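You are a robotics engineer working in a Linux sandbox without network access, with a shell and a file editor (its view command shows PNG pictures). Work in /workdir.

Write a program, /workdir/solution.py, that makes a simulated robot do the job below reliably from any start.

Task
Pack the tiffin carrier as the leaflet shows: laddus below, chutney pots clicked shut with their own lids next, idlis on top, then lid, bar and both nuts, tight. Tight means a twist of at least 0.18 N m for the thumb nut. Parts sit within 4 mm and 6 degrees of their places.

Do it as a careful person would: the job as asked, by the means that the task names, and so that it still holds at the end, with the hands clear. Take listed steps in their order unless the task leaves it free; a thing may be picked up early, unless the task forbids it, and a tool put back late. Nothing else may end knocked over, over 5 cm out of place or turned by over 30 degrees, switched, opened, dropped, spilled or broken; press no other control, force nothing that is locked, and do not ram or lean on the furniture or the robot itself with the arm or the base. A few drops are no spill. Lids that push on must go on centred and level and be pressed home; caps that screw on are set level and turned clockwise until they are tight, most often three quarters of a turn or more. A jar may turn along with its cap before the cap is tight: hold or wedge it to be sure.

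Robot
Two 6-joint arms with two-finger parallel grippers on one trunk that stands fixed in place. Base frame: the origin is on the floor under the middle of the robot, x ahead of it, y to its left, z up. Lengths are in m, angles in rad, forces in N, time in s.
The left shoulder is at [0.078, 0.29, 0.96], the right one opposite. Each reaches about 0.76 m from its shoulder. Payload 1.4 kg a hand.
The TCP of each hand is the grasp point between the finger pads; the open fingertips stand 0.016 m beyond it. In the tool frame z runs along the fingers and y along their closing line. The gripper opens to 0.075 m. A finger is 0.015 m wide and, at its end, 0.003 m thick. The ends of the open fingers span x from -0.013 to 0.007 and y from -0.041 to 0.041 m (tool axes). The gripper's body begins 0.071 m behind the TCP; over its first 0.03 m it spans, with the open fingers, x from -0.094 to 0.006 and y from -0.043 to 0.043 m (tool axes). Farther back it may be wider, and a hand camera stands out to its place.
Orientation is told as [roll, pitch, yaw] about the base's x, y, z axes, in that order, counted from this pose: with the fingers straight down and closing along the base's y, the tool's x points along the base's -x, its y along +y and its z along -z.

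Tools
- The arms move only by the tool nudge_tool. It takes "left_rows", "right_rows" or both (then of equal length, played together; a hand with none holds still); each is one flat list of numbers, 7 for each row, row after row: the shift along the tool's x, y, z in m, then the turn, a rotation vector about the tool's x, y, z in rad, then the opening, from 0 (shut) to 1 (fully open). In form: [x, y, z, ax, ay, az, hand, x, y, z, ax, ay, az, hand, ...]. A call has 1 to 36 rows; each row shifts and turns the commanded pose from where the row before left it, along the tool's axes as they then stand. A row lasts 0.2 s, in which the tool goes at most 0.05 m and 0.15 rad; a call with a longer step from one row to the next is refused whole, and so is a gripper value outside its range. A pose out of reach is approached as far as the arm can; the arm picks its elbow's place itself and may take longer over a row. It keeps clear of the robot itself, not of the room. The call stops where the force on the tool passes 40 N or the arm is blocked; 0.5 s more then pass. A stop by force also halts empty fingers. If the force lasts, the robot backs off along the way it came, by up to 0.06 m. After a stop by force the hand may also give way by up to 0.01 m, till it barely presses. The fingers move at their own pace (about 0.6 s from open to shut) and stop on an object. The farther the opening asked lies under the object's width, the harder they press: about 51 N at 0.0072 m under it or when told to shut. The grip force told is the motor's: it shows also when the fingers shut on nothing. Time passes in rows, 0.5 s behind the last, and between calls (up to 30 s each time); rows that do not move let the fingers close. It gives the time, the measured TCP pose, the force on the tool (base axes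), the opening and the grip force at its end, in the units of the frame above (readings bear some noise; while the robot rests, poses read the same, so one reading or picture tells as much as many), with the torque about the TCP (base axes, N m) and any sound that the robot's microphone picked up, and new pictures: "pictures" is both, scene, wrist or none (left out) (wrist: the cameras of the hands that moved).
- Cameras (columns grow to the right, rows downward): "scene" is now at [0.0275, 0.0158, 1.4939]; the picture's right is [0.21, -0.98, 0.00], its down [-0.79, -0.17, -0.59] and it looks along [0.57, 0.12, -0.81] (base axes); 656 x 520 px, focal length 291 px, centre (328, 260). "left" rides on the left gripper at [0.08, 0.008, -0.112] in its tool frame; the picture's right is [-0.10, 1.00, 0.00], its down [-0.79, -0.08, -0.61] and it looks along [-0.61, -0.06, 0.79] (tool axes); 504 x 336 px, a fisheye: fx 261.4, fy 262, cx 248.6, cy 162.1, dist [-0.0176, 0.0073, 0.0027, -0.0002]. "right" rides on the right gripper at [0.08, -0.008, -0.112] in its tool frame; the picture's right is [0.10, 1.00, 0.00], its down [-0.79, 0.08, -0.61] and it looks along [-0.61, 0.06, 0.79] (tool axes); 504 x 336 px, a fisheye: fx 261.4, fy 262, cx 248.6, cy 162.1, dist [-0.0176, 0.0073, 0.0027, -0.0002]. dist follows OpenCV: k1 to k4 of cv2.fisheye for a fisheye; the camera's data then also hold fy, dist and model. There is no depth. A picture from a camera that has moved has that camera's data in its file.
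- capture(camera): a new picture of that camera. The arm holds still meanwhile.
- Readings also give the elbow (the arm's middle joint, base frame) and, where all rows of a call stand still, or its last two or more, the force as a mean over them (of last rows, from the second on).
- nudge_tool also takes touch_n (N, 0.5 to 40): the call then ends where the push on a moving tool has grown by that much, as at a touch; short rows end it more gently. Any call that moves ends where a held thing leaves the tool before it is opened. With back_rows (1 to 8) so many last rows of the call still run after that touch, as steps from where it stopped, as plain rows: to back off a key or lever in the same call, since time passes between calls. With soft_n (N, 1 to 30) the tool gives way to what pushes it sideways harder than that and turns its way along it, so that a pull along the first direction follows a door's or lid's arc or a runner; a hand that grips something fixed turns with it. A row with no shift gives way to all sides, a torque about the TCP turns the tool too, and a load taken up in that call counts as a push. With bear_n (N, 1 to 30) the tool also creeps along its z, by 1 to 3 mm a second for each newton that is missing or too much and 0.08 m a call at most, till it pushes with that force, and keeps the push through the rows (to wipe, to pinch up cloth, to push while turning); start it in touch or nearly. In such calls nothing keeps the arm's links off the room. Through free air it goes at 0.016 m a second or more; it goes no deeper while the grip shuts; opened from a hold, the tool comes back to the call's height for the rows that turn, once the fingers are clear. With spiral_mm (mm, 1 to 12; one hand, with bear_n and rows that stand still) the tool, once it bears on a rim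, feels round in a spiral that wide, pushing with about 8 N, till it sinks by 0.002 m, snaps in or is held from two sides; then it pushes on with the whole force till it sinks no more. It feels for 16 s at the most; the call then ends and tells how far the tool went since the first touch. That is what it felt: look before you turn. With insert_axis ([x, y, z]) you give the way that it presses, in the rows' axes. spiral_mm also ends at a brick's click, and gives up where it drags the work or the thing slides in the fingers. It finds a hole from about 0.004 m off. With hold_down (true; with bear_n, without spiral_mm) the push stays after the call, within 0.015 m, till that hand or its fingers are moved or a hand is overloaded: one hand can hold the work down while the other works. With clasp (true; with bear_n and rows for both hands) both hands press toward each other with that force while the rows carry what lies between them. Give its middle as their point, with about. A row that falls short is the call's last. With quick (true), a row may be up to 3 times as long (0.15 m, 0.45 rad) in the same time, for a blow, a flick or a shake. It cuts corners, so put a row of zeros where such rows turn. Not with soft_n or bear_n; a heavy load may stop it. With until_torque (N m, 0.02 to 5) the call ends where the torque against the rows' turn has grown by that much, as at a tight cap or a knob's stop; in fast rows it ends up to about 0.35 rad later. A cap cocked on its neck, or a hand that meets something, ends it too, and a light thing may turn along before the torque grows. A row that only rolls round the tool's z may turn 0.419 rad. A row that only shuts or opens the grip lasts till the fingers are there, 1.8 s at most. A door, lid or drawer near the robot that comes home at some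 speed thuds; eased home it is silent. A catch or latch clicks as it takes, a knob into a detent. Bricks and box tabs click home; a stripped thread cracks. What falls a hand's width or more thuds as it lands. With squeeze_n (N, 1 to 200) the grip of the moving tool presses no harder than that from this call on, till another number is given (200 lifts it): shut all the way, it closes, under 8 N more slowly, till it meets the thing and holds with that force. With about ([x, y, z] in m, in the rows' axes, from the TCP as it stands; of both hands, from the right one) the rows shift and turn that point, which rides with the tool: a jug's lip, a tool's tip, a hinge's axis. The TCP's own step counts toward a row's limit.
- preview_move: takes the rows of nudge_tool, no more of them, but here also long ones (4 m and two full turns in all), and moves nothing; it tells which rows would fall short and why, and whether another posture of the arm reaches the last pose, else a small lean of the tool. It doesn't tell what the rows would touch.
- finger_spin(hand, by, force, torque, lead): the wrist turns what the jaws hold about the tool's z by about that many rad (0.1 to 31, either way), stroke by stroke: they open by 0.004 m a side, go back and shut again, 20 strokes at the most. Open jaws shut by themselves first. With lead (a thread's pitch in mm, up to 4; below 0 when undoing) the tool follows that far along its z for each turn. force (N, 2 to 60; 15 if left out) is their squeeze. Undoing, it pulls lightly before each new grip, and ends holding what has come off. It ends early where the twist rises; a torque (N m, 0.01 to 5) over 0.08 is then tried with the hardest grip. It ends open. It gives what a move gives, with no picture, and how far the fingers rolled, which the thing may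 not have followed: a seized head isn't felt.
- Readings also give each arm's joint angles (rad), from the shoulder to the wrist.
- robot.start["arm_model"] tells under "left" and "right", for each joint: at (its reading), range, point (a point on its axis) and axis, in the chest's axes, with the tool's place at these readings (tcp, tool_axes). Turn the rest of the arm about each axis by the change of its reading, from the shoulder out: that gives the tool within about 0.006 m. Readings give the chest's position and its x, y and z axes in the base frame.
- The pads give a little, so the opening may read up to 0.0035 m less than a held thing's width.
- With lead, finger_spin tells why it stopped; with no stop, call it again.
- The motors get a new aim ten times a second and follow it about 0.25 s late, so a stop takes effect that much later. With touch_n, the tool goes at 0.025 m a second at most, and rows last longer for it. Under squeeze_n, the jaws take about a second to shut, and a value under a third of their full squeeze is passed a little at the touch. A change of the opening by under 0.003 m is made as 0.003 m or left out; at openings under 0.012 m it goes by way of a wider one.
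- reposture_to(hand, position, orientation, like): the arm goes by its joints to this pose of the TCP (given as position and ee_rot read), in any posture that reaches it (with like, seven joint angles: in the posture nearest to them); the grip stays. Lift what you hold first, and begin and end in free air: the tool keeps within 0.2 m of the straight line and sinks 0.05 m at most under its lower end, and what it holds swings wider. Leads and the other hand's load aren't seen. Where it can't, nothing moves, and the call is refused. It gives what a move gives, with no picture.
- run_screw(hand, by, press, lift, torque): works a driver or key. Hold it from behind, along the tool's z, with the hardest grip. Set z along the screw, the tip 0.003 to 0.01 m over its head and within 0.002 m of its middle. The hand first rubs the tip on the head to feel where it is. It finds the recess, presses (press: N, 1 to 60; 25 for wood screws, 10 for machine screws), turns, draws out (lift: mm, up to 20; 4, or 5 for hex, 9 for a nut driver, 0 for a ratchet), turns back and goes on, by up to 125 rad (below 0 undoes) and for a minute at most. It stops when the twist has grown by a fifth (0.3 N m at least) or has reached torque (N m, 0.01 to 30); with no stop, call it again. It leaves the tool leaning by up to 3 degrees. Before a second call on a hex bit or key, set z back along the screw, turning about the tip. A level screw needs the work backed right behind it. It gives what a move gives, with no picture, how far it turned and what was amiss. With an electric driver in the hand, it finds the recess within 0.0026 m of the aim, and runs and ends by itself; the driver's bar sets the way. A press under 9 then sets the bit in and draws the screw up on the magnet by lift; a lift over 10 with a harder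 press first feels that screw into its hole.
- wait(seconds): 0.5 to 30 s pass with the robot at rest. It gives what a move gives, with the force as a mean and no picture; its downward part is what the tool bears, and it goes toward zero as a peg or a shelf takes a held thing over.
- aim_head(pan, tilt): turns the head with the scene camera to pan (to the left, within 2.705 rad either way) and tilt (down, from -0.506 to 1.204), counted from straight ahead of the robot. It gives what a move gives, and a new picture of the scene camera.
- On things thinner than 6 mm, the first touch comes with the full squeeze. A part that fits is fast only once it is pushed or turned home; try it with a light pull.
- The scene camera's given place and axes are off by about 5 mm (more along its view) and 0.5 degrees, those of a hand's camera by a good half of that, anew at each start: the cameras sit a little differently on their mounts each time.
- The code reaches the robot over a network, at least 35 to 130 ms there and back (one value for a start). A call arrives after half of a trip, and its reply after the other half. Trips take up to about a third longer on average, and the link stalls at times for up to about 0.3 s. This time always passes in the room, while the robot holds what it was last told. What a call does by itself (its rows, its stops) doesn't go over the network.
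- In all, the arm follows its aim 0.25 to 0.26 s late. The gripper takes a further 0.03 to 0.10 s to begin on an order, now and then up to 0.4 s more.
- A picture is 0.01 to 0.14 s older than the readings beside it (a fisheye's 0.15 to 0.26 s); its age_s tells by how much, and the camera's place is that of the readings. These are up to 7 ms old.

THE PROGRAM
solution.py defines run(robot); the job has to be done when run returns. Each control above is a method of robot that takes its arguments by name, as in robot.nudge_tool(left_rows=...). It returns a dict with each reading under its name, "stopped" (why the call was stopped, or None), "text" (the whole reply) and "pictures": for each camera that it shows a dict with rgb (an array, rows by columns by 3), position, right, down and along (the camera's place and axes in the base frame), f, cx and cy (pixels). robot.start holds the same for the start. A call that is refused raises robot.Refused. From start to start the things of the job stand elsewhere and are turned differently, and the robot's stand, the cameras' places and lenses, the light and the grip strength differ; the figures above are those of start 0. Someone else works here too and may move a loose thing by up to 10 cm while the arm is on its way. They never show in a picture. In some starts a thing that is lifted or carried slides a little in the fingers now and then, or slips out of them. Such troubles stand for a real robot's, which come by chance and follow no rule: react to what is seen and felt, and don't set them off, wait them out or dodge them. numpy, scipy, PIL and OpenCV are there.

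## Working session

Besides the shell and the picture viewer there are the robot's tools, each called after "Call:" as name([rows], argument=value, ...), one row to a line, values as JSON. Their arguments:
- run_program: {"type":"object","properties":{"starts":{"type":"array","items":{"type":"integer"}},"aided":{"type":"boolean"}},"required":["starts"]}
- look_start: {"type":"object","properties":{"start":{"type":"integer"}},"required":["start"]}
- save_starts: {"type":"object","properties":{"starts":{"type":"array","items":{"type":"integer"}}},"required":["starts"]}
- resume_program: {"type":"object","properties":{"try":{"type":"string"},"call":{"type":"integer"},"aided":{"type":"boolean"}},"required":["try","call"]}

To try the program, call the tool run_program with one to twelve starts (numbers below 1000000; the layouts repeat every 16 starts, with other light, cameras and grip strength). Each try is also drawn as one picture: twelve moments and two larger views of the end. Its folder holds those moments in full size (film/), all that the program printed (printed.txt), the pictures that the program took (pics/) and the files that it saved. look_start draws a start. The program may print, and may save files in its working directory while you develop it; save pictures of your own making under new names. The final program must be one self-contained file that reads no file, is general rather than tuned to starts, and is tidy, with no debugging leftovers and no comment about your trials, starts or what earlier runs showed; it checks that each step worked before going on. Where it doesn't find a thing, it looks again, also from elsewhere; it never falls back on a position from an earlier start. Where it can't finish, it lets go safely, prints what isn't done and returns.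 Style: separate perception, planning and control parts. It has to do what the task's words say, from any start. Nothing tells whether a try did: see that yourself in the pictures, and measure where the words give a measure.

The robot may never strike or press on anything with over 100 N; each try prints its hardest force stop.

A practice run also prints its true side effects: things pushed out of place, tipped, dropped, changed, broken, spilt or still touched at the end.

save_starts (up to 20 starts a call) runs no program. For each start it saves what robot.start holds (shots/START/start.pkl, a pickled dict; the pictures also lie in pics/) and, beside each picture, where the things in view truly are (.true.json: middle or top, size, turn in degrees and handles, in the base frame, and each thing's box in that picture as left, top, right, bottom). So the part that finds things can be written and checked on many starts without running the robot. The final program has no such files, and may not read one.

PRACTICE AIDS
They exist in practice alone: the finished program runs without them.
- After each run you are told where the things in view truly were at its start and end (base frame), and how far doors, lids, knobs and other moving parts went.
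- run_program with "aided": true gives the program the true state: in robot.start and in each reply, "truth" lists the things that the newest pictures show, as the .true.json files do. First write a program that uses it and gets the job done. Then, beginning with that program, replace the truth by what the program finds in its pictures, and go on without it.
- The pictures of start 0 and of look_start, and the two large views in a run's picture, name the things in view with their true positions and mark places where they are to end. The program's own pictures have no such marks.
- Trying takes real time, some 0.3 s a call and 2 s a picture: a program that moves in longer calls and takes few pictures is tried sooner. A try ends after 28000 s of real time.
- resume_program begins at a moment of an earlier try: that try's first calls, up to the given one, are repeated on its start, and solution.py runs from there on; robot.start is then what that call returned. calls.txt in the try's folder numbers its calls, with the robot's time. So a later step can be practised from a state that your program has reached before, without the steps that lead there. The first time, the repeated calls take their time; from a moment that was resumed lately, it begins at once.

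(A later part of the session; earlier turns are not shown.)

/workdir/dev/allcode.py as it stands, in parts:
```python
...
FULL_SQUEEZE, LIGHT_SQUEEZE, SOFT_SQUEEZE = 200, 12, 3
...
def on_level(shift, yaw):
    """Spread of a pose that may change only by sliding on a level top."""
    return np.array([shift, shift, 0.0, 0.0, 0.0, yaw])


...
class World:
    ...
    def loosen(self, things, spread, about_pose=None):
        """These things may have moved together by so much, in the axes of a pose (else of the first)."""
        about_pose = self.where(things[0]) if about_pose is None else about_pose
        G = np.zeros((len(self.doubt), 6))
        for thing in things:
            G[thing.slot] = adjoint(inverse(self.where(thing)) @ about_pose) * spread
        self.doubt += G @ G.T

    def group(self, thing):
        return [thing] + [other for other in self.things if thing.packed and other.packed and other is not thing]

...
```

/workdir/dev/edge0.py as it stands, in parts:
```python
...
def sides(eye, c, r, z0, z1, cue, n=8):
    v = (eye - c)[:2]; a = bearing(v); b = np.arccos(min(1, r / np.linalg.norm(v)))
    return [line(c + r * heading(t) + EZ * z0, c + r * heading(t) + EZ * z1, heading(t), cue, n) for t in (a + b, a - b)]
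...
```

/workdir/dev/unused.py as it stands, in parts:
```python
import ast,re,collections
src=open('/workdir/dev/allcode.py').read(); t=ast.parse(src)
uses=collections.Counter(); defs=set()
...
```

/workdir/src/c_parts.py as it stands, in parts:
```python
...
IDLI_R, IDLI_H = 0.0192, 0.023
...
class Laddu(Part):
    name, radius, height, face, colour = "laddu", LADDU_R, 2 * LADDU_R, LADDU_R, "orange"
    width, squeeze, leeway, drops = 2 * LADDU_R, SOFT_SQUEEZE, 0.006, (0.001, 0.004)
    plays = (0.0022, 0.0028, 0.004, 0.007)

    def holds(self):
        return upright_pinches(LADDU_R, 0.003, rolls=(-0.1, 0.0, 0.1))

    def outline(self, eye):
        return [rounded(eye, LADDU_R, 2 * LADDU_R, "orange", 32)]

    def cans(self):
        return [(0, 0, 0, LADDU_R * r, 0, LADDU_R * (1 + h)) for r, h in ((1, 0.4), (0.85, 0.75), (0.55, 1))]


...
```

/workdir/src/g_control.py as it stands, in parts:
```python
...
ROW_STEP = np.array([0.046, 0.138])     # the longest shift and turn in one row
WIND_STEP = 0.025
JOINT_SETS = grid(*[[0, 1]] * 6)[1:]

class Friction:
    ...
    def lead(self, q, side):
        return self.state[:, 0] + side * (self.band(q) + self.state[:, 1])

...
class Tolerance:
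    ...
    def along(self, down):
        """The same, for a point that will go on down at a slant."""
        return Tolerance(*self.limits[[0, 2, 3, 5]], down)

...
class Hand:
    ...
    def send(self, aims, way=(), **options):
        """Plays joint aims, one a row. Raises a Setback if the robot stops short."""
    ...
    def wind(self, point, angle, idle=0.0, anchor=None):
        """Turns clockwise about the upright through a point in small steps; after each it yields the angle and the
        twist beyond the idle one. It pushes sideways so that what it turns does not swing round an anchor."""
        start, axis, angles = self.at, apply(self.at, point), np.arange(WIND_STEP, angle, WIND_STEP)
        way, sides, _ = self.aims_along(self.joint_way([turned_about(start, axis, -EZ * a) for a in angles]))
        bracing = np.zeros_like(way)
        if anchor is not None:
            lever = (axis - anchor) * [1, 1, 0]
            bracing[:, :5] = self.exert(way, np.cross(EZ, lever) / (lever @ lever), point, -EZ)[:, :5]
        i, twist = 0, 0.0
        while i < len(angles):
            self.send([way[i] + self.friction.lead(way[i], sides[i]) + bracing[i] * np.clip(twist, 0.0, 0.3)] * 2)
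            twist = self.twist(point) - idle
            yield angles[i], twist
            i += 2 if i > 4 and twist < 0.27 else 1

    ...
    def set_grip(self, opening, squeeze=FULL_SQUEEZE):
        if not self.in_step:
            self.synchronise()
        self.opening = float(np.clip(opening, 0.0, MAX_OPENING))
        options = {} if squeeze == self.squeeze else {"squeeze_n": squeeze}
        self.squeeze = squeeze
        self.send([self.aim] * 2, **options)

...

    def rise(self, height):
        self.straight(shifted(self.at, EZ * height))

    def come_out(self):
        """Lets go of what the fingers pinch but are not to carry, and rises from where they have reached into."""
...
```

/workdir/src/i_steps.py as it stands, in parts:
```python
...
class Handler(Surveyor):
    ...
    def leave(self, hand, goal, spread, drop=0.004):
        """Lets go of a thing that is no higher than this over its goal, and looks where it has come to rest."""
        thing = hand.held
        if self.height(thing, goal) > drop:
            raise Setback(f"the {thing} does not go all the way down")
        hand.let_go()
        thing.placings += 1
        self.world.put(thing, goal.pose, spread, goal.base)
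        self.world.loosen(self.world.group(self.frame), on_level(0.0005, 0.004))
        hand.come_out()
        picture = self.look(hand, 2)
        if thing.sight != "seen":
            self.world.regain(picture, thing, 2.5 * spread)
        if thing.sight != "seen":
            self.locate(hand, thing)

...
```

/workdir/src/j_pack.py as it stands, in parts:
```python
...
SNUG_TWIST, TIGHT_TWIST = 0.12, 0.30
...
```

```bash
cd /workdir && grep -n "^class Part" -A26 src/c_parts.py; grep -n "drops\|TIGHT_TWIST\|SNUG_TWIST" src/*.py; grep -B12 -A3 "no clear way" runs/036_start23/log.txt runs/036_start61/log.txt -h | cut -c1-190
```

```text
84:class Part:
85-    name = ""
86-    period = None       # turn after which the part looks the same; None if it is round
87-    plain = 0           # how many points at the head of its outline do not tell how it is turned
88-    radius = 0.0
89-    height = 0.0
90-    face = 0.0          # height at which it shows as a patch of its colour
91-    floor = None        # height at which a small thing would lie on it
92-    colour = "grey"
93-    weight = 0.0
94-    width = 0.0         # between the fingers
95-    squeeze = FULL_SQUEEZE
96-    spare = 0.014       # by how much the fingers stand wider on their way to it
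97-    release = 0.0045    # and when they leave it
98-    leeway = 0.0        # and so much more then, where they have room
99-    hole = None         # height at which it first meets the rods, if it goes on them
100-    catch = 0.0015      # how far off a rod may be and still slip in
101-    sight = 0.004       # from how far above the rods' tips it is aimed
102-    drops = (0.0,)      # heights over its place from which it may be let go
103-    plays = (0.004,)    # how far from its place it may be seen, the first and each further time it is put there
104-
105-    def __repr__(self):
106-        return self.name
107-
108-    def turns(self):
109-        """The turns after which it looks the same."""
110-        return np.array([flat_pose(0, 0, 0, a) for a in np.arange(0, 2 * np.pi - 0.01, self.period or np.pi / 12)])
src/c_parts.py:102:    drops = (0.0,)      # heights over its place from which it may be let go
src/c_parts.py:225:    width, squeeze, leeway, drops = 2 * LADDU_R, SOFT_SQUEEZE, 0.006, (0.001, 0.004)
src/c_parts.py:240:    width, squeeze, drops, plays = 2 * IDLI_R, SOFT_SQUEEZE, (0.005, 0.008), (0.004, 0.005, 0.007)
src/j_pack.py:7:SNUG_TWIST, TIGHT_TWIST = 0.12, 0.30
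src/j_pack.py:84:                     for drop in part.drops] for place in places]
src/j_pack.py:204:                hand.spin(-angle, point, 3.0, until_torque=SNUG_TWIST)
src/j_pack.py:247:                if np.median(twists[-3:]) > TIGHT_TWIST:
[225] CHECKPOINT 10
[225] TRUE frame [369.  26.] -43.0| tin(0,0,z9,y-1) tin(1,-1,z54,y1) laddu(-23,-21,z14,t2) laddu(22,25,z15,t1) laddu(-24,23,z14,t2) laddu(24,-23,z13,t4)
[225] STEP 11 the green pot
[226]   move l 26 [139. 480. 990.] err [-1.1 -0.3 -0.5] 0.3deg dq [-4. -5.  6. -3. -0.  0.] bend 1.66 F [0.2, -2.4, -1.5] w 12.1
[227]   move r 21 [ 534. -112.  806.] err [-1.2 -1.5 -2. ] 0.5deg dq [-1.  4. -1.  5.  3. -2.] bend 0.73 F [-2.4, -0.5, -1.1] w 42.9
[229] look r cam 1.6mm 0.07deg tra:90 fra:91(1.0,0.2) idl:97 redC:100 gre:100 pot:82(0.9,0.5)
[229]   settle True 0 pulses [ 2.3  1.9  0.   6.3 -4.8 -0.5] -> [ 2.3  1.9  0.   6.3 -4.8 -0.5]
[230]   move r 7 [ 534. -111.  773.] err [-0.8  0.1 -1.1] 0.2deg dq [  1.  -6.  15. -13.   1.   3.] bend 0.79 F [-1.4, -0.6, -0.7] w 55.0
[230]   settle True 0 pulses [ 0.8 -0.   0.1 -0.2  2.7  2.2] -> [ 0.8 -0.   0.1 -0.2  2.7  2.2]
[231] look r cam 0.5mm 0.06deg tra:92 fra:100 idl:87 redC:93 gre:98 pot:69
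[233]   move r 7 [ 534. -111.  802.] err [-1.3 -0.9 -5.2] 0.6deg dq [-1. 11. -2.  2. -1. -1.] bend 0.73 F [9.7, 3.6, -0.7] w 41.7
[234] look r cam 1.1mm 0.06deg tra:82 fra:91 idl:93 redC:96 gre:96(0.4,0.1) pot:83
[234] the right hand finds no clear way
[236]   move r 34 [347.  49. 882.] err [-0.3 -0.5 -2.7] 0.3deg dq [ 1.  2.  7. -5.  3.  4.] bend 0.97 F [-0.6, -0.4, -1.8] w 41.7
[237] look r cam 0.6mm 0.17deg tra:100 fra:71 idl:60 idl:61 redC:100 gre:96(0.3,0.6) bar:62(5.3,2.3) pot:94
[238]      pulse [ 3.1 -3.6 -2.6  0.   0.   5.2] got [ 4.7 -8.3 -0.6 -0.8  0.5  0.8]
--
[433]   settle True 0 pulses [  1.    0.9   1.7 -33.6  33.7  -0.9] -> [  1.    0.9   1.7 -33.6  33.7  -0.9]
[434]   move r 9 [352. 121. 889.] err [-3.5 -0.1  8.3] 0.7deg dq [  2. -20.   6.   9. -10.  -1.] bend 0.51 F [-9.8, -11.4, -3.2] w 35.7
[435] look r cam 0.7mm 0.07deg tra:85 fra:91 idl:100 div:84
[436]      pulse [  0.   15.    5.7 -15.2  14.2  15.7] got [ 2.4  1.8 -3.7  1.4  0.6 11.2]
[437]      pulse [ -3.3  15.    6.7 -15.3  13.4  15. ] got [ -1.6   4.  -15.5   7.6  -0.2   7.8]
[437]   settle False 2 pulses [  4.3   0.1  -9.6 -13.1  -7.2  -2.4] -> [  3.1  -1.9 -11.6 -15.9  -4.3  14.3]
[438]   move r 6 [353. 124. 890.] err [-3.2  3.  16.4] 1.5deg dq [  3. -18. -27.  27. -16.  -8.] bend 0.49 F [2.5, 3.0, 6.8] w 35.4
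[439]      pulse [  0.   15.   14.8 -12.8  15.   15.8] got [ 1.7 -1.8  2.2  1.5 -0.5  8.5]
[440]      pulse [ -3.7  15.   14.1 -14.9  15.   15. ] got [-0.6  3.4 -8.6  5.8  1.7 10. ]
[440]   settle False 2 pulses [  2.8  -3.4 -16.1 -24.1  -1.1  -9.7] -> [  2.9  -3.6 -16.8 -21.2  -2.    6.5]
[440] the idli does not get to its place
[441]   move r 8 [350. 121. 923.] err [-2.9 -2.6 -1.7] 1.1deg dq [ 1.  4. -3. 18. -1. -2.] bend 0.44 F [6.2, 7.9, 1.9] w 35.7
[441] the right hand finds no clear way
[443]   move r 55 [ 438. -159.  806.] err [1.9 1.1 2.1] 0.4deg dq [ 1. -2. -6.  1.  0. -0.] bend 1.38 F [-2.3, -1.1, -0.2] w 35.7
[444] look r cam 0.3mm 0.06deg tra:97 idl:100 idl:97 idl:87(0.1,0.2) idl:59 bar:93 nut:90 nut:70
[445]   move r 6 [ 435. -161.  774.] err [-1.6 -0.8 -1.8] 0.5deg dq [ 0.  5. -0.  4.  1.  3.] bend 1.41 F [0.7, 0.2, -1.8] w 35.7
```

```bash
cd /workdir && export OMP_NUM_THREADS=1 OPENBLAS_NUM_THREADS=1; python3 - <<'E'
import sys; sys.path.insert(0,'/workdir/dev'); from sub import *
sub('c_parts.py', """    leeway = 0.0        # and so much more then, where they have room
""", """    leeway = 0.0        # and so much more then, where they have room
    hemmed = False      # whether they then stand between walls
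""",
"""    plays = (0.0022, 0.0028, 0.004, 0.007)
""", """    hemmed, plays = True, (0.0022, 0.0028, 0.004, 0.007)
""",
"""    width, squeeze, drops, plays = 2 * IDLI_R, SOFT_SQUEEZE, (0.005, 0.008), (0.004, 0.005, 0.007)
""", """    width, squeeze, drops = 2 * IDLI_R, SOFT_SQUEEZE, (0.005, 0.008)
    hemmed, plays = True, (0.007,)
""")
sub('g_control.py', """WIND_STEP = 0.025
""", """WIND_STEP, SNUG_TWIST, TIGHT_TWIST = 0.025, 0.12, 0.30
""",
"""            self.send([way[i] + self.friction.lead(way[i], sides[i]) + bracing[i] * np.clip(twist, 0.0, 0.3)] * 2)
""", """            lead = self.friction.lead(way[i], sides[i]) + bracing[i] * np.clip(twist, 0.0, TIGHT_TWIST)
            self.send([way[i] + lead] * 2)
""",
"twist < 0.27 else", "twist < 0.9 * TIGHT_TWIST else",
"""    def rise(self, height):
""", """    def draw_out(self):
        \"\"\"Rises a little and narrows the open fingers, lest a tin between whose walls they stand come along.\"\"\"
        self.rise(0.014)
        self.set_grip(self.width - 0.004, self.squeeze)

    def rise(self, height):
""")
sub('j_pack.py', """SNUG_TWIST, TIGHT_TWIST = 0.12, 0.30
""", "")
sub('i_steps.py', """        self.world.loosen(self.world.group(self.frame), on_level(0.0005, 0.004))
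        hand.come_out()
""", """        self.world.loosen(self.world.group(self.frame), on_level(0.0005, 0.004))
        if thing.part.hemmed:
            hand.draw_out()
        hand.come_out()
""")
E
./build.sh; python3 dev/unused.py; awk 'length>120' solution.py | wc -l; grep -n "def set_grip" -A9 solution.py; grep -n "def timed" -A22 solution.py; grep -n "placings" solution.py; head -24 solution.py
```

```text
unused ['run']
outline ['eye']
outline ['eye']
outline ['eye']
outline ['eye']
longest 120 0
0
2068:    def set_grip(self, opening, squeeze=FULL_SQUEEZE):
2069-        if not self.in_step:
2070-            self.synchronise()
2071-        self.opening = float(np.clip(opening, 0.0, MAX_OPENING))
2072-        options = {} if squeeze == self.squeeze else {"squeeze_n": squeeze}
2073-        self.squeeze = squeeze
2074-        self.send([self.aim] * 2, **options)
2075-
2076-    def look(self, tries=1):
2077-        picture = self.world.develop(self.name, self.robot.capture(camera=self.name)["pictures"][self.name])
1598:    def timed(self, hand, way, opening, pace):
1599-        """One pose for each row: slow where there is little room and toward the ends."""
1600-        dense = subdivided(way, 24)
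1601-        along = np.r_[0, np.cumsum(path_length(dense))]
1602-        gaps = self.room(hand, hand_pose(dense), opening, self.obstacles(hand), self.load(hand))[0]
1603-        limits = np.clip(gaps, min(0.006, pace), pace)
1604-        limits = (limits + 0.4 * np.abs(along[:, None] - along)).min(1)
1605-        marks = [0.0]
1606-        while marks[-1] < along[-1]:
1607-            ease = min(0.004 + 0.7 * marks[-1], 0.0012 + 0.55 * (along[-1] - marks[-1]))
1608-            marks.append(min(marks[-1] + min(np.interp(marks[-1], along, limits), ease), along[-1]))
1609-        return hand_pose(np.array([np.interp(marks[1:] or [0.0], along, column) for column in dense.T]).T)
1610-
1611-    def poses_facing(self, hand, point, distances, opening, n=1200):
1612-        """Hand poses with room round them, drawn at random, from which its camera looks toward a point."""
1613-        arm, draw = self.world.arms[hand], self.dice.uniform
1614-        outward = bearing(point - arm.kin.shoulder)
1615-        R = (about(2, outward + draw(-0.4, 0.4, n)) @ about(1, -draw(-0.2, 0.6, n))
1616-             @ about(0, draw(-0.25, 0.25, n)) @ about(2, draw(-1.3, 1.3, n)) @ FINGERS_DOWN)
1617-        rays = unit([-0.33, 0, 0.94]) * draw(*distances, (n, 1))
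1618-        T = np.tile(np.eye(4), (n, 1, 1))
1619-        T[:, :3, :3] = R
1620-        T[:, :3, 3] = point - (R @ (arm.mount()[:3, 3] + rays)[..., None])[..., 0]
1024:        self.placings = 0       # how often it has been put into the carrier
2452:        thing.placings += 1
2467:        play = part.plays[np.clip(thing.placings, 1, len(part.plays)) - 1]
"""Packs the tiffin carrier as its leaflet shows.

The parts are found by fitting their outlines to the pictures, which also calibrates the
two soft arms. The file runs from the bottom up: geometry, arm model, parts, perception,
planning, control, handling, and the steps of the leaflet. The entry point is run(robot).
"""

import cv2
import numpy as np
from scipy import ndimage
from scipy.spatial.transform import Rotation


class Setback(Exception):
    """Something did not go as planned; the step may be tried again."""


class Missing(Setback):
    """A thing is not where it was thought to be."""

    def __init__(self, thing):
        super().__init__(f"the {thing} is not to be seen")
        self.thing = thing
```

Call:
run_program(starts=[57,58,59,60,62,63,64,65,66,67,68,69])

```text
start 57: the program ran to its end; ended at 2022 s after 978 calls; force stops 0; side effects: none; picture: runs/037_start57/film.png
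truly, at the start (base frame, m): tiffin frame middle [0.498, 0.151, 0.831], turned 89.0 degrees; divided tin middle [0.368, 0.382, 0.768], turned -52.0 degrees; pot tin middle [0.526, 0.519, 0.768], turned -42.0 degrees; divided tin middle [0.52, 0.375, 0.768], turned -50.0 degrees; tiffin lid middle [0.374, 0.526, 0.753], turned -44.0 degrees; laddu middle [0.324, -0.063, 0.763], turned -89.0 degrees; idli middle [0.397, -0.061, 0.755], turned -89.0 degrees; laddu middle [0.325, -0.135, 0.763], turned -89.0 degrees; idli middle [0.398, -0.133, 0.755], turned -89.0 degrees; laddu middle [0.327, -0.207, 0.763], turned -89.0 degrees; idli middle [0.4, -0.205, 0.755], turned -89.0 degrees; laddu middle [0.328, -0.279, 0.763], turned -89.0 degrees; idli middle [0.401, -0.277, 0.755], turned -89.0 degrees; chutney pot middle [0.47, -0.06, 0.757], turned -89.0 degrees; chutney pot middle [0.474, -0.276, 0.757], turned -89.0 degrees; carrying bar middle [0.544, -0.116, 0.772], turned -89.0 degrees
truly, at the end (base frame, m): tiffin frame middle [0.323, 0.067, 0.831], turned -36.0 degrees; divided tin middle [0.324, 0.068, 0.773], turned -36.0 degrees; pot tin middle [0.324, 0.067, 0.818], turned -36.0 degrees; divided tin middle [0.324, 0.068, 0.863], turned -36.0 degrees; tiffin lid middle [0.324, 0.068, 0.893], turned -36.0 degrees; carrying bar middle [0.323, 0.068, 0.919], turned -36.0 degrees; thumb nut middle [0.268, 0.108, 0.916], turned -21.0 degrees; thumb nut middle [0.379, 0.026, 0.916], turned 154.0 degrees; purple parts tray middle [0.436, -0.169, 0.748], turned -89.0 degrees; purple parts tray middle [0.447, 0.45, 0.748], turned -92.0 degrees
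the tiffin carrier is packed

start 58: the program ran to its end; ended at 1966 s after 900 calls; force stops 0; side effects: none; picture: runs/037_start58/film.png
truly, at the start (base frame, m): tiffin frame middle [0.431, 0.107, 0.831], turned -62.0 degrees; divided tin middle [0.387, 0.318, 0.768], turned -49.0 degrees; pot tin middle [0.536, 0.466, 0.768], turned -39.0 degrees; divided tin middle [0.539, 0.322, 0.768], turned -47.0 degrees; tiffin lid middle [0.384, 0.462, 0.753], turned -41.0 degrees; laddu middle [0.335, -0.106, 0.763], turned -86.0 degrees; idli middle [0.408, -0.1, 0.755], turned -86.0 degrees; laddu middle [0.34, -0.178, 0.763], turned -86.0 degrees; idli middle [0.407, -0.189, 0.755], turned -20.0 degrees; laddu middle [0.345, -0.249, 0.763], turned -86.0 degrees; idli middle [0.418, -0.244, 0.755], turned -86.0 degrees; laddu middle [0.351, -0.321, 0.763], turned -86.0 degrees; idli middle [0.423, -0.316, 0.755], turned -86.0 degrees; chutney pot middle [0.48, -0.095, 0.757], turned -86.0 degrees; chutney pot middle [0.496, -0.31, 0.757], turned -86.0 degrees; carrying bar middle [0.557, -0.148, 0.772], turned -86.0 degrees
truly, at the end (base frame, m): tiffin frame middle [0.319, 0.033, 0.831], turned -39.0 degrees; divided tin middle [0.32, 0.032, 0.773], turned -39.0 degrees; pot tin middle [0.32, 0.033, 0.818], turned -39.0 degrees; divided tin middle [0.32, 0.034, 0.863], turned -39.0 degrees; tiffin lid middle [0.32, 0.034, 0.893], turned -39.0 degrees; carrying bar middle [0.319, 0.034, 0.919], turned -39.0 degrees; thumb nut middle [0.265, 0.076, 0.916], turned -65.0 degrees; thumb nut middle [0.373, -0.01, 0.916], turned -174.0 degrees; purple parts tray middle [0.452, -0.205, 0.748], turned -86.0 degrees; purple parts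 tray middle [0.461, 0.392, 0.748], turned -89.0 degrees
the tiffin carrier is packed

start 59: the program ran to its end; ended at 2280 s after 1079 calls; force stops 0; side effects: none; picture: runs/037_start59/film.png
truly, at the start (base frame, m): tiffin frame middle [0.441, 0.14, 0.831], turned -127.0 degrees; divided tin middle [0.396, 0.367, 0.768], turned -47.0 degrees; pot tin middle [0.54, 0.519, 0.768], turned -37.0 degrees; divided tin middle [0.547, 0.376, 0.768], turned -45.0 degrees; tiffin lid middle [0.388, 0.511, 0.753], turned -39.0 degrees; laddu middle [0.34, -0.062, 0.763], turned -91.0 degrees; idli middle [0.413, -0.064, 0.755], turned -91.0 degrees; laddu middle [0.339, -0.134, 0.763], turned -91.0 degrees; idli middle [0.392, -0.118, 0.755], turned -173.0 degrees; laddu middle [0.337, -0.206, 0.763], turned -91.0 degrees; idli middle [0.41, -0.208, 0.755], turned -91.0 degrees; laddu middle [0.335, -0.278, 0.763], turned -91.0 degrees; idli middle [0.408, -0.28, 0.755], turned -91.0 degrees; chutney pot middle [0.486, -0.066, 0.757], turned -91.0 degrees; chutney pot middle [0.481, -0.282, 0.757], turned -91.0 degrees; carrying bar middle [0.558, -0.125, 0.772], turned -91.0 degrees
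truly, at the end (base frame, m): tiffin frame middle [0.327, 0.084, 0.831], turned 151.0 degrees; divided tin middle [0.326, 0.085, 0.773], turned -29.0 degrees; pot tin middle [0.326, 0.084, 0.818], turned -28.0 degrees; divided tin middle [0.327, 0.084, 0.863], turned -29.0 degrees; tiffin lid middle [0.327, 0.083, 0.893], turned -29.0 degrees; carrying bar middle [0.326, 0.084, 0.919], turned -29.0 degrees; thumb nut middle [0.387, 0.05, 0.916], turned -154.0 degrees; thumb nut middle [0.266, 0.117, 0.916], turned -75.0 degrees; purple parts tray middle [0.448, -0.173, 0.748], turned -91.0 degrees; purple parts tray middle [0.468, 0.443, 0.748], turned -87.0 degrees
the tiffin carrier is packed

start 60: the program ran to its end; ended at 2375 s after 1146 calls; force stops 0; side effects: none; picture: runs/037_start60/film.png
truly, at the start (base frame, m): tiffin frame middle [0.52, 0.136, 0.831], turned 16.0 degrees; divided tin middle [0.421, 0.415, 0.768], turned -61.0 degrees; pot tin middle [0.598, 0.528, 0.768], turned -51.0 degrees; divided tin middle [0.57, 0.386, 0.768], turned -59.0 degrees; tiffin lid middle [0.449, 0.557, 0.753], turned -53.0 degrees; laddu middle [0.376, -0.079, 0.763], turned -87.0 degrees; idli middle [0.448, -0.076, 0.755], turned -87.0 degrees; laddu middle [0.379, -0.151, 0.763], turned -87.0 degrees; idli middle [0.452, -0.148, 0.755], turned -87.0 degrees; laddu middle [0.383, -0.223, 0.763], turned -87.0 degrees; idli middle [0.456, -0.219, 0.755], turned -87.0 degrees; laddu middle [0.386, -0.295, 0.763], turned -87.0 degrees; idli middle [0.459, -0.291, 0.755], turned -87.0 degrees; chutney pot middle [0.521, -0.072, 0.757], turned -87.0 degrees; chutney pot middle [0.532, -0.288, 0.757], turned -87.0 degrees; carrying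 bar middle [0.597, -0.126, 0.772], turned -87.0 degrees
truly, at the end (base frame, m): tiffin frame middle [0.364, 0.055, 0.831], turned -43.0 degrees; divided tin middle [0.364, 0.055, 0.773], turned -43.0 degrees; pot tin middle [0.364, 0.055, 0.818], turned -43.0 degrees; divided tin middle [0.365, 0.055, 0.863], turned -43.0 degrees; tiffin lid middle [0.365, 0.055, 0.893], turned -43.0 degrees; carrying bar middle [0.363, 0.055, 0.919], turned -43.0 degrees; thumb nut middle [0.414, 0.008, 0.916], turned -166.0 degrees; thumb nut middle [0.314, 0.102, 0.916], turned -76.0 degrees; purple parts tray middle [0.491, -0.182, 0.748], turned -87.0 degrees; purple parts tray middle [0.509, 0.472, 0.748], turned -101.0 degrees
the laddu does not sit right
the right hand was stopped: stopped in row 6 (right hand): the held thing left the tool; the commanded pose is now the measured one
the tiffin carrier is packed

start 62: the program ran to its end; ended at 1967 s after 933 calls; force stops 0; side effects: none; picture: runs/037_start62/film.png
truly, at the start (base frame, m): tiffin frame middle [0.528, 0.015, 0.831], turned 11.0 degrees; divided tin middle [0.351, 0.227, 0.768], turned -54.0 degrees; pot tin middle [0.512, 0.361, 0.768], turned -44.0 degrees; divided tin middle [0.503, 0.217, 0.768], turned -52.0 degrees; tiffin lid middle [0.361, 0.371, 0.753], turned -46.0 degrees; laddu middle [0.348, -0.142, 0.763], turned -96.0 degrees; idli middle [0.42, -0.149, 0.755], turned -96.0 degrees; laddu middle [0.34, -0.213, 0.763], turned -96.0 degrees; idli middle [0.401, -0.225, 0.755], turned -179.0 degrees; laddu middle [0.333, -0.285, 0.763], turned -96.0 degrees; idli middle [0.391, -0.287, 0.755], turned -95.0 degrees; laddu middle [0.325, -0.356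, 0.763], turned -96.0 degrees; idli middle [0.398, -0.364, 0.755], turned -96.0 degrees; chutney pot middle [0.493, -0.157, 0.757], turned -96.0 degrees; chutney pot middle [0.471, -0.371, 0.757], turned -96.0 degrees; carrying bar middle [0.56, -0.222, 0.772], turned -96.0 degrees
truly, at the end (base frame, m): tiffin frame middle [0.318, -0.003, 0.831], turned -41.0 degrees; divided tin middle [0.318, -0.002, 0.863], turned -41.0 degrees; pot tin middle [0.318, -0.002, 0.818], turned -40.0 degrees; divided tin middle [0.317, -0.002, 0.773], turned -41.0 degrees; tiffin lid middle [0.319, -0.002, 0.893], turned -40.0 degrees; carrying bar middle [0.318, -0.003, 0.919], turned -41.0 degrees; thumb nut middle [0.37, -0.048, 0.916], turned -172.0 degrees; thumb nut middle [0.265, 0.042, 0.916], turned -76.0 degrees; purple parts tray middle [0.446, -0.26, 0.748], turned -96.0 degrees; purple parts tray middle [0.432, 0.294, 0.748], turned -94.0 degrees
the tiffin carrier is packed

start 63: the program ran to its end; ended at 1997 s after 947 calls; force stops 0; side effects: none; picture: runs/037_start63/film.png
truly, at the start (base frame, m): tiffin frame middle [0.444, 0.154, 0.831], turned -6.0 degrees; divided tin middle [0.347, 0.382, 0.768], turned -51.0 degrees; pot tin middle [0.501, 0.523, 0.768], turned -41.0 degrees; divided tin middle [0.499, 0.379, 0.768], turned -49.0 degrees; tiffin lid middle [0.349, 0.526, 0.753], turned -43.0 degrees; laddu middle [0.346, -0.035, 0.763], turned -97.0 degrees; idli middle [0.419, -0.045, 0.755], turned -97.0 degrees; laddu middle [0.337, -0.107, 0.763], turned -97.0 degrees; idli middle [0.41, -0.116, 0.755], turned -97.0 degrees; laddu middle [0.328, -0.178, 0.763], turned -97.0 degrees; idli middle [0.401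, -0.187, 0.755], turned -97.0 degrees; laddu middle [0.319, -0.25, 0.763], turned -97.0 degrees; idli middle [0.392, -0.259, 0.755], turned -97.0 degrees; chutney pot middle [0.491, -0.054, 0.757], turned -97.0 degrees; chutney pot middle [0.464, -0.268, 0.757], turned -97.0 degrees; carrying bar middle [0.556, -0.12, 0.772], turned -97.0 degrees
truly, at the end (base frame, m): tiffin frame middle [0.322, 0.107, 0.831], turned -28.0 degrees; divided tin middle [0.322, 0.106, 0.863], turned -29.0 degrees; pot tin middle [0.322, 0.106, 0.818], turned -28.0 degrees; divided tin middle [0.322, 0.106, 0.773], turned -28.0 degrees; tiffin lid middle [0.321, 0.106, 0.893], turned -28.0 degrees; carrying bar middle [0.322, 0.108, 0.919], turned -29.0 degrees; thumb nut middle [0.382, 0.074, 0.916], turned -133.0 degrees; thumb nut middle [0.261, 0.139, 0.916], turned -114.0 degrees; purple parts tray middle [0.424, 0.453, 0.748], turned -91.0 degrees; purple parts tray middle [0.442, -0.156, 0.748], turned -97.0 degrees
the left hand was stopped: stopped in row 8 (left hand): the held thing left the tool; the commanded pose is now the measured one
the tiffin carrier is packed

start 64: the program ran to its end; ended at 1261 s after 635 calls; force stops 0; side effects: none; picture: runs/037_start64/film.png
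truly, at the start (base frame, m): tiffin frame middle [0.545, 0.166, 0.831], turned -90.0 degrees; divided tin middle [0.475, 0.415, 0.768], turned -49.0 degrees; pot tin middle [0.625, 0.561, 0.768], turned -39.0 degrees; divided tin middle [0.627, 0.417, 0.768], turned -47.0 degrees; tiffin lid middle [0.473, 0.559, 0.753], turned -41.0 degrees; laddu middle [0.437, -0.033, 0.763], turned -95.0 degrees; idli middle [0.51, -0.04, 0.755], turned -95.0 degrees; laddu middle [0.431, -0.105, 0.763], turned -95.0 degrees; idli middle [0.503, -0.111, 0.755], turned -95.0 degrees; laddu middle [0.424, -0.177, 0.763], turned -95.0 degrees; idli middle [0.497, -0.183, 0.755], turned -95.0 degrees; laddu middle [0.418, -0.248, 0.763], turned -95.0 degrees; idli middle [0.49, -0.255, 0.755], turned -95.0 degrees; chutney pot middle [0.582, -0.046, 0.757], turned -95.0 degrees; chutney pot middle [0.563, -0.261, 0.757], turned -95.0 degrees; carrying bar middle [0.65, -0.111, 0.772], turned -95.0 degrees
truly, at the end (base frame, m): tiffin frame middle [0.412, 0.104, 0.831], turned -45.0 degrees; divided tin middle [0.411, 0.103, 0.773], turned -45.0 degrees; pot tin middle [0.412, 0.104, 0.818], turned -44.0 degrees; divided tin middle [0.412, 0.103, 0.863], turned -45.0 degrees; tiffin lid middle [0.412, 0.103, 0.893], turned -45.0 degrees; carrying bar middle [0.65, -0.111, 0.772], turned -95.0 degrees; thumb nut middle [0.648, -0.226, 0.753], turned -95.0 degrees; thumb nut middle [0.626, -0.274, 0.753], turned -95.0 degrees; purple parts tray middle [0.537, -0.151, 0.748], turned -95.0 degrees
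the laddu does not sit right
the laddu does not get to its place
the right hand cannot reach that far
the right hand cannot reach that far
the right hand cannot reach that far
the right hand cannot reach that far
the right hand cannot reach that far
the right hand cannot reach that far
the right hand cannot reach that far
the right hand cannot reach that far; not done: the bar, the first nut, the second nut, running the first nut down, tightening the nuts

start 65: the program ran to its end; ended at 2116 s after 1022 calls; force stops 0; side effects: none; picture: runs/037_start65/film.png
truly, at the start (base frame, m): tiffin frame middle [0.384, 0.081, 0.831], turned -9.0 degrees; divided tin middle [0.347, 0.379, 0.768], turned -43.0 degrees; pot tin middle [0.481, 0.54, 0.768], turned -33.0 degrees; divided tin middle [0.498, 0.397, 0.768], turned -41.0 degrees; tiffin lid middle [0.33, 0.522, 0.753], turned -35.0 degrees; laddu middle [0.273, -0.068, 0.763], turned -89.0 degrees; idli middle [0.346, -0.067, 0.755], turned -89.0 degrees; laddu middle [0.275, -0.14, 0.763], turned -89.0 degrees; idli middle [0.348, -0.139, 0.755], turned -89.0 degrees; laddu middle [0.276, -0.212, 0.763], turned -89.0 degrees; idli middle [0.349, -0.211, 0.755], turned -89.0 degrees; laddu middle [0.277, -0.284, 0.763], turned -89.0 degrees; idli middle [0.35, -0.283, 0.755], turned -89.0 degrees; chutney pot middle [0.419, -0.066, 0.757], turned -89.0 degrees; chutney pot middle [0.423, -0.282, 0.757], turned -89.0 degrees; carrying bar middle [0.493, -0.122, 0.772], turned -89.0 degrees
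truly, at the end (base frame, m): tiffin frame middle [0.27, 0.066, 0.831], turned -30.0 degrees; divided tin middle [0.27, 0.067, 0.863], turned -30.0 degrees; pot tin middle [0.27, 0.067, 0.818], turned -29.0 degrees; divided tin middle [0.271, 0.067, 0.773], turned -30.0 degrees; tiffin lid middle [0.27, 0.066, 0.893], turned 150.0 degrees; carrying bar middle [0.269, 0.066, 0.919], turned -30.0 degrees; thumb nut middle [0.329, 0.032, 0.916], turned -104.0 degrees; thumb nut middle [0.21, 0.101, 0.916], turned -105.0 degrees; purple parts tray middle [0.385, -0.174, 0.748], turned -89.0 degrees; purple parts tray middle [0.414, 0.459, 0.748], turned -83.0 degrees
the laddu does not sit right
the red pot does not go all the way down
the nut has been moved
the tiffin carrier is packed

start 66: the program ran to its end; ended at 2094 s after 976 calls; force stops 0; side effects: none; picture: runs/037_start66/film.png
truly, at the start (base frame, m): tiffin frame middle [0.47, 0.076, 0.831], turned 45.0 degrees; divided tin middle [0.424, 0.318, 0.768], turned -50.0 degrees; pot tin middle [0.576, 0.462, 0.768], turned -40.0 degrees; divided tin middle [0.576, 0.318, 0.768], turned -48.0 degrees; tiffin lid middle [0.424, 0.462, 0.753], turned -42.0 degrees; laddu middle [0.382, -0.149, 0.763], turned -81.0 degrees; idli middle [0.454, -0.137, 0.755], turned -81.0 degrees; laddu middle [0.393, -0.22, 0.763], turned -81.0 degrees; idli middle [0.482, -0.22, 0.755], turned -85.0 degrees; laddu middle [0.405, -0.291, 0.763], turned -81.0 degrees; idli middle [0.477, -0.28, 0.755], turned -81.0 degrees; laddu middle [0.417, -0.362, 0.763], turned -81.0 degrees; idli middle [0.489, -0.351, 0.755], turned -81.0 degrees; chutney pot middle [0.526, -0.126, 0.757], turned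 -81.0 degrees; chutney pot middle [0.561, -0.339, 0.757], turned -81.0 degrees; carrying bar middle [0.607, -0.171, 0.772], turned -81.0 degrees
truly, at the end (base frame, m): tiffin frame middle [0.37, -0.021, 0.831], turned -50.0 degrees; divided tin middle [0.37, -0.021, 0.773], turned -50.0 degrees; pot tin middle [0.37, -0.021, 0.818], turned -50.0 degrees; divided tin middle [0.371, -0.021, 0.863], turned -49.0 degrees; tiffin lid middle [0.371, -0.022, 0.893], turned -49.0 degrees; carrying bar middle [0.37, -0.021, 0.919], turned -49.0 degrees; thumb nut middle [0.415, -0.073, 0.916], turned -164.0 degrees; thumb nut middle [0.325, 0.032, 0.916], turned 40.0 degrees; purple parts tray middle [0.508, -0.238, 0.748], turned -81.0 degrees; purple parts tray middle [0.5, 0.39, 0.748], turned -90.0 degrees
the tiffin carrier is packed

start 67: the program ran to its end; ended at 2115 s after 983 calls; force stops 0; side effects: none; picture: runs/037_start67/film.png
truly, at the start (base frame, m): tiffin frame middle [0.578, -0.034, 0.831], turned 155.0 degrees; divided tin middle [0.449, 0.213, 0.768], turned -51.0 degrees; pot tin middle [0.605, 0.353, 0.768], turned -41.0 degrees; divided tin middle [0.601, 0.209, 0.768], turned -49.0 degrees; tiffin lid middle [0.453, 0.357, 0.753], turned -43.0 degrees; laddu middle [0.369, -0.208, 0.763], turned -89.0 degrees; idli middle [0.442, -0.207, 0.755], turned -89.0 degrees; laddu middle [0.37, -0.28, 0.763], turned -89.0 degrees; idli middle [0.436, -0.27, 0.755], turned 38.0 degrees; laddu middle [0.372, -0.352, 0.763], turned -89.0 degrees; idli middle [0.445, -0.351, 0.755], turned -89.0 degrees; laddu middle [0.373, -0.424, 0.763], turned -89.0 degrees; idli middle [0.446, -0.423, 0.755], turned -89.0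 degrees; chutney pot middle [0.515, -0.206, 0.757], turned -89.0 degrees; chutney pot middle [0.519, -0.422, 0.757], turned -89.0 degrees; carrying bar middle [0.589, -0.262, 0.772], turned -89.0 degrees
truly, at the end (base frame, m): tiffin frame middle [0.369, -0.06, 0.831], turned 127.0 degrees; divided tin middle [0.368, -0.061, 0.773], turned -53.0 degrees; pot tin middle [0.369, -0.061, 0.818], turned -53.0 degrees; divided tin middle [0.37, -0.06, 0.863], turned -53.0 degrees; tiffin lid middle [0.369, -0.061, 0.893], turned -53.0 degrees; carrying bar middle [0.369, -0.06, 0.919], turned -53.0 degrees; thumb nut middle [0.327, -0.005, 0.916], turned -85.0 degrees; thumb nut middle [0.41, -0.116, 0.916], turned -40.0 degrees; purple parts tray middle [0.481, -0.314, 0.748], turned -89.0 degrees
the divided tin does not go all the way down
the tiffin carrier is packed

start 68: the program ran to its end; ended at 2034 s after 987 calls; force stops 0; side effects: none; picture: runs/037_start68/film.png
truly, at the start (base frame, m): tiffin frame middle [0.505, 0.0, 0.831], turned -128.0 degrees; divided tin middle [0.451, 0.237, 0.768], turned -42.0 degrees; pot tin middle [0.582, 0.4, 0.768], turned -32.0 degrees; divided tin middle [0.602, 0.258, 0.768], turned -40.0 degrees; tiffin lid middle [0.431, 0.379, 0.753], turned -34.0 degrees; laddu middle [0.395, -0.169, 0.763], turned -96.0 degrees; idli middle [0.467, -0.177, 0.755], turned -96.0 degrees; laddu middle [0.388, -0.241, 0.763], turned -96.0 degrees; idli middle [0.445, -0.248, 0.755], turned 40.0 degrees; laddu middle [0.381, -0.313, 0.763], turned -96.0 degrees; idli middle [0.453, -0.32, 0.755], turned -96.0 degrees; laddu middle [0.373, -0.384, 0.763], turned -96.0 degrees; idli middle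 [0.446, -0.392, 0.755], turned -96.0 degrees; chutney pot middle [0.54, -0.184, 0.757], turned -96.0 degrees; chutney pot middle [0.519, -0.399, 0.757], turned -96.0 degrees; carrying bar middle [0.607, -0.249, 0.772], turned -96.0 degrees
truly, at the end (base frame, m): tiffin frame middle [0.369, -0.03, 0.831], turned 130.0 degrees; divided tin middle [0.37, -0.03, 0.773], turned -51.0 degrees; pot tin middle [0.369, -0.03, 0.818], turned -51.0 degrees; divided tin middle [0.37, -0.029, 0.863], turned -50.0 degrees; tiffin lid middle [0.369, -0.03, 0.893], turned -50.0 degrees; carrying bar middle [0.369, -0.03, 0.919], turned -51.0 degrees; thumb nut middle [0.413, -0.083, 0.916], turned -157.0 degrees; thumb nut middle [0.325, 0.023, 0.916], turned -95.0 degrees; purple parts tray middle [0.494, -0.288, 0.748], turned -96.0 degrees
the tiffin carrier is packed

start 69: the program ran to its end; ended at 2212 s after 1060 calls; force stops 0; side effects: none; picture: runs/037_start69/film.png
truly, at the start (base frame, m): tiffin frame middle [0.497, 0.016, 0.831], turned 149.0 degrees; divided tin middle [0.414, 0.25, 0.768], turned -54.0 degrees; pot tin middle [0.576, 0.382, 0.768], turned -44.0 degrees; divided tin middle [0.565, 0.239, 0.768], turned -52.0 degrees; tiffin lid middle [0.424, 0.393, 0.753], turned -46.0 degrees; laddu middle [0.375, -0.194, 0.763], turned -80.0 degrees; idli middle [0.447, -0.182, 0.755], turned -80.0 degrees; laddu middle [0.388, -0.265, 0.763], turned -80.0 degrees; idli middle [0.463, -0.24, 0.755], turned 15.0 degrees; laddu middle [0.4, -0.336, 0.763], turned -80.0 degrees; idli middle [0.457, -0.317, 0.755], turned 105.0 degrees; laddu middle [0.412, -0.407, 0.763], turned -80.0 degrees; idli middle [0.484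, -0.395, 0.755], turned -80.0 degrees; chutney pot middle [0.519, -0.17, 0.757], turned -80.0 degrees; chutney pot middle [0.556, -0.382, 0.757], turned -80.0 degrees; carrying bar middle [0.601, -0.214, 0.772], turned -80.0 degrees
truly, at the end (base frame, m): tiffin frame middle [0.373, -0.059, 0.831], turned 130.0 degrees; divided tin middle [0.374, -0.059, 0.773], turned -50.0 degrees; pot tin middle [0.373, -0.059, 0.818], turned -50.0 degrees; divided tin middle [0.374, -0.059, 0.863], turned -50.0 degrees; tiffin lid middle [0.374, -0.059, 0.893], turned -49.0 degrees; carrying bar middle [0.373, -0.058, 0.919], turned -50.0 degrees; thumb nut middle [0.328, -0.006, 0.916], turned -80.0 degrees; thumb nut middle [0.418, -0.111, 0.916], turned -112.0 degrees; purple parts tray middle [0.502, -0.282, 0.748], turned -80.0 degrees
the laddu does not sit right
the laddu does not sit right
the laddu does not sit right
the tiffin carrier is packed
```

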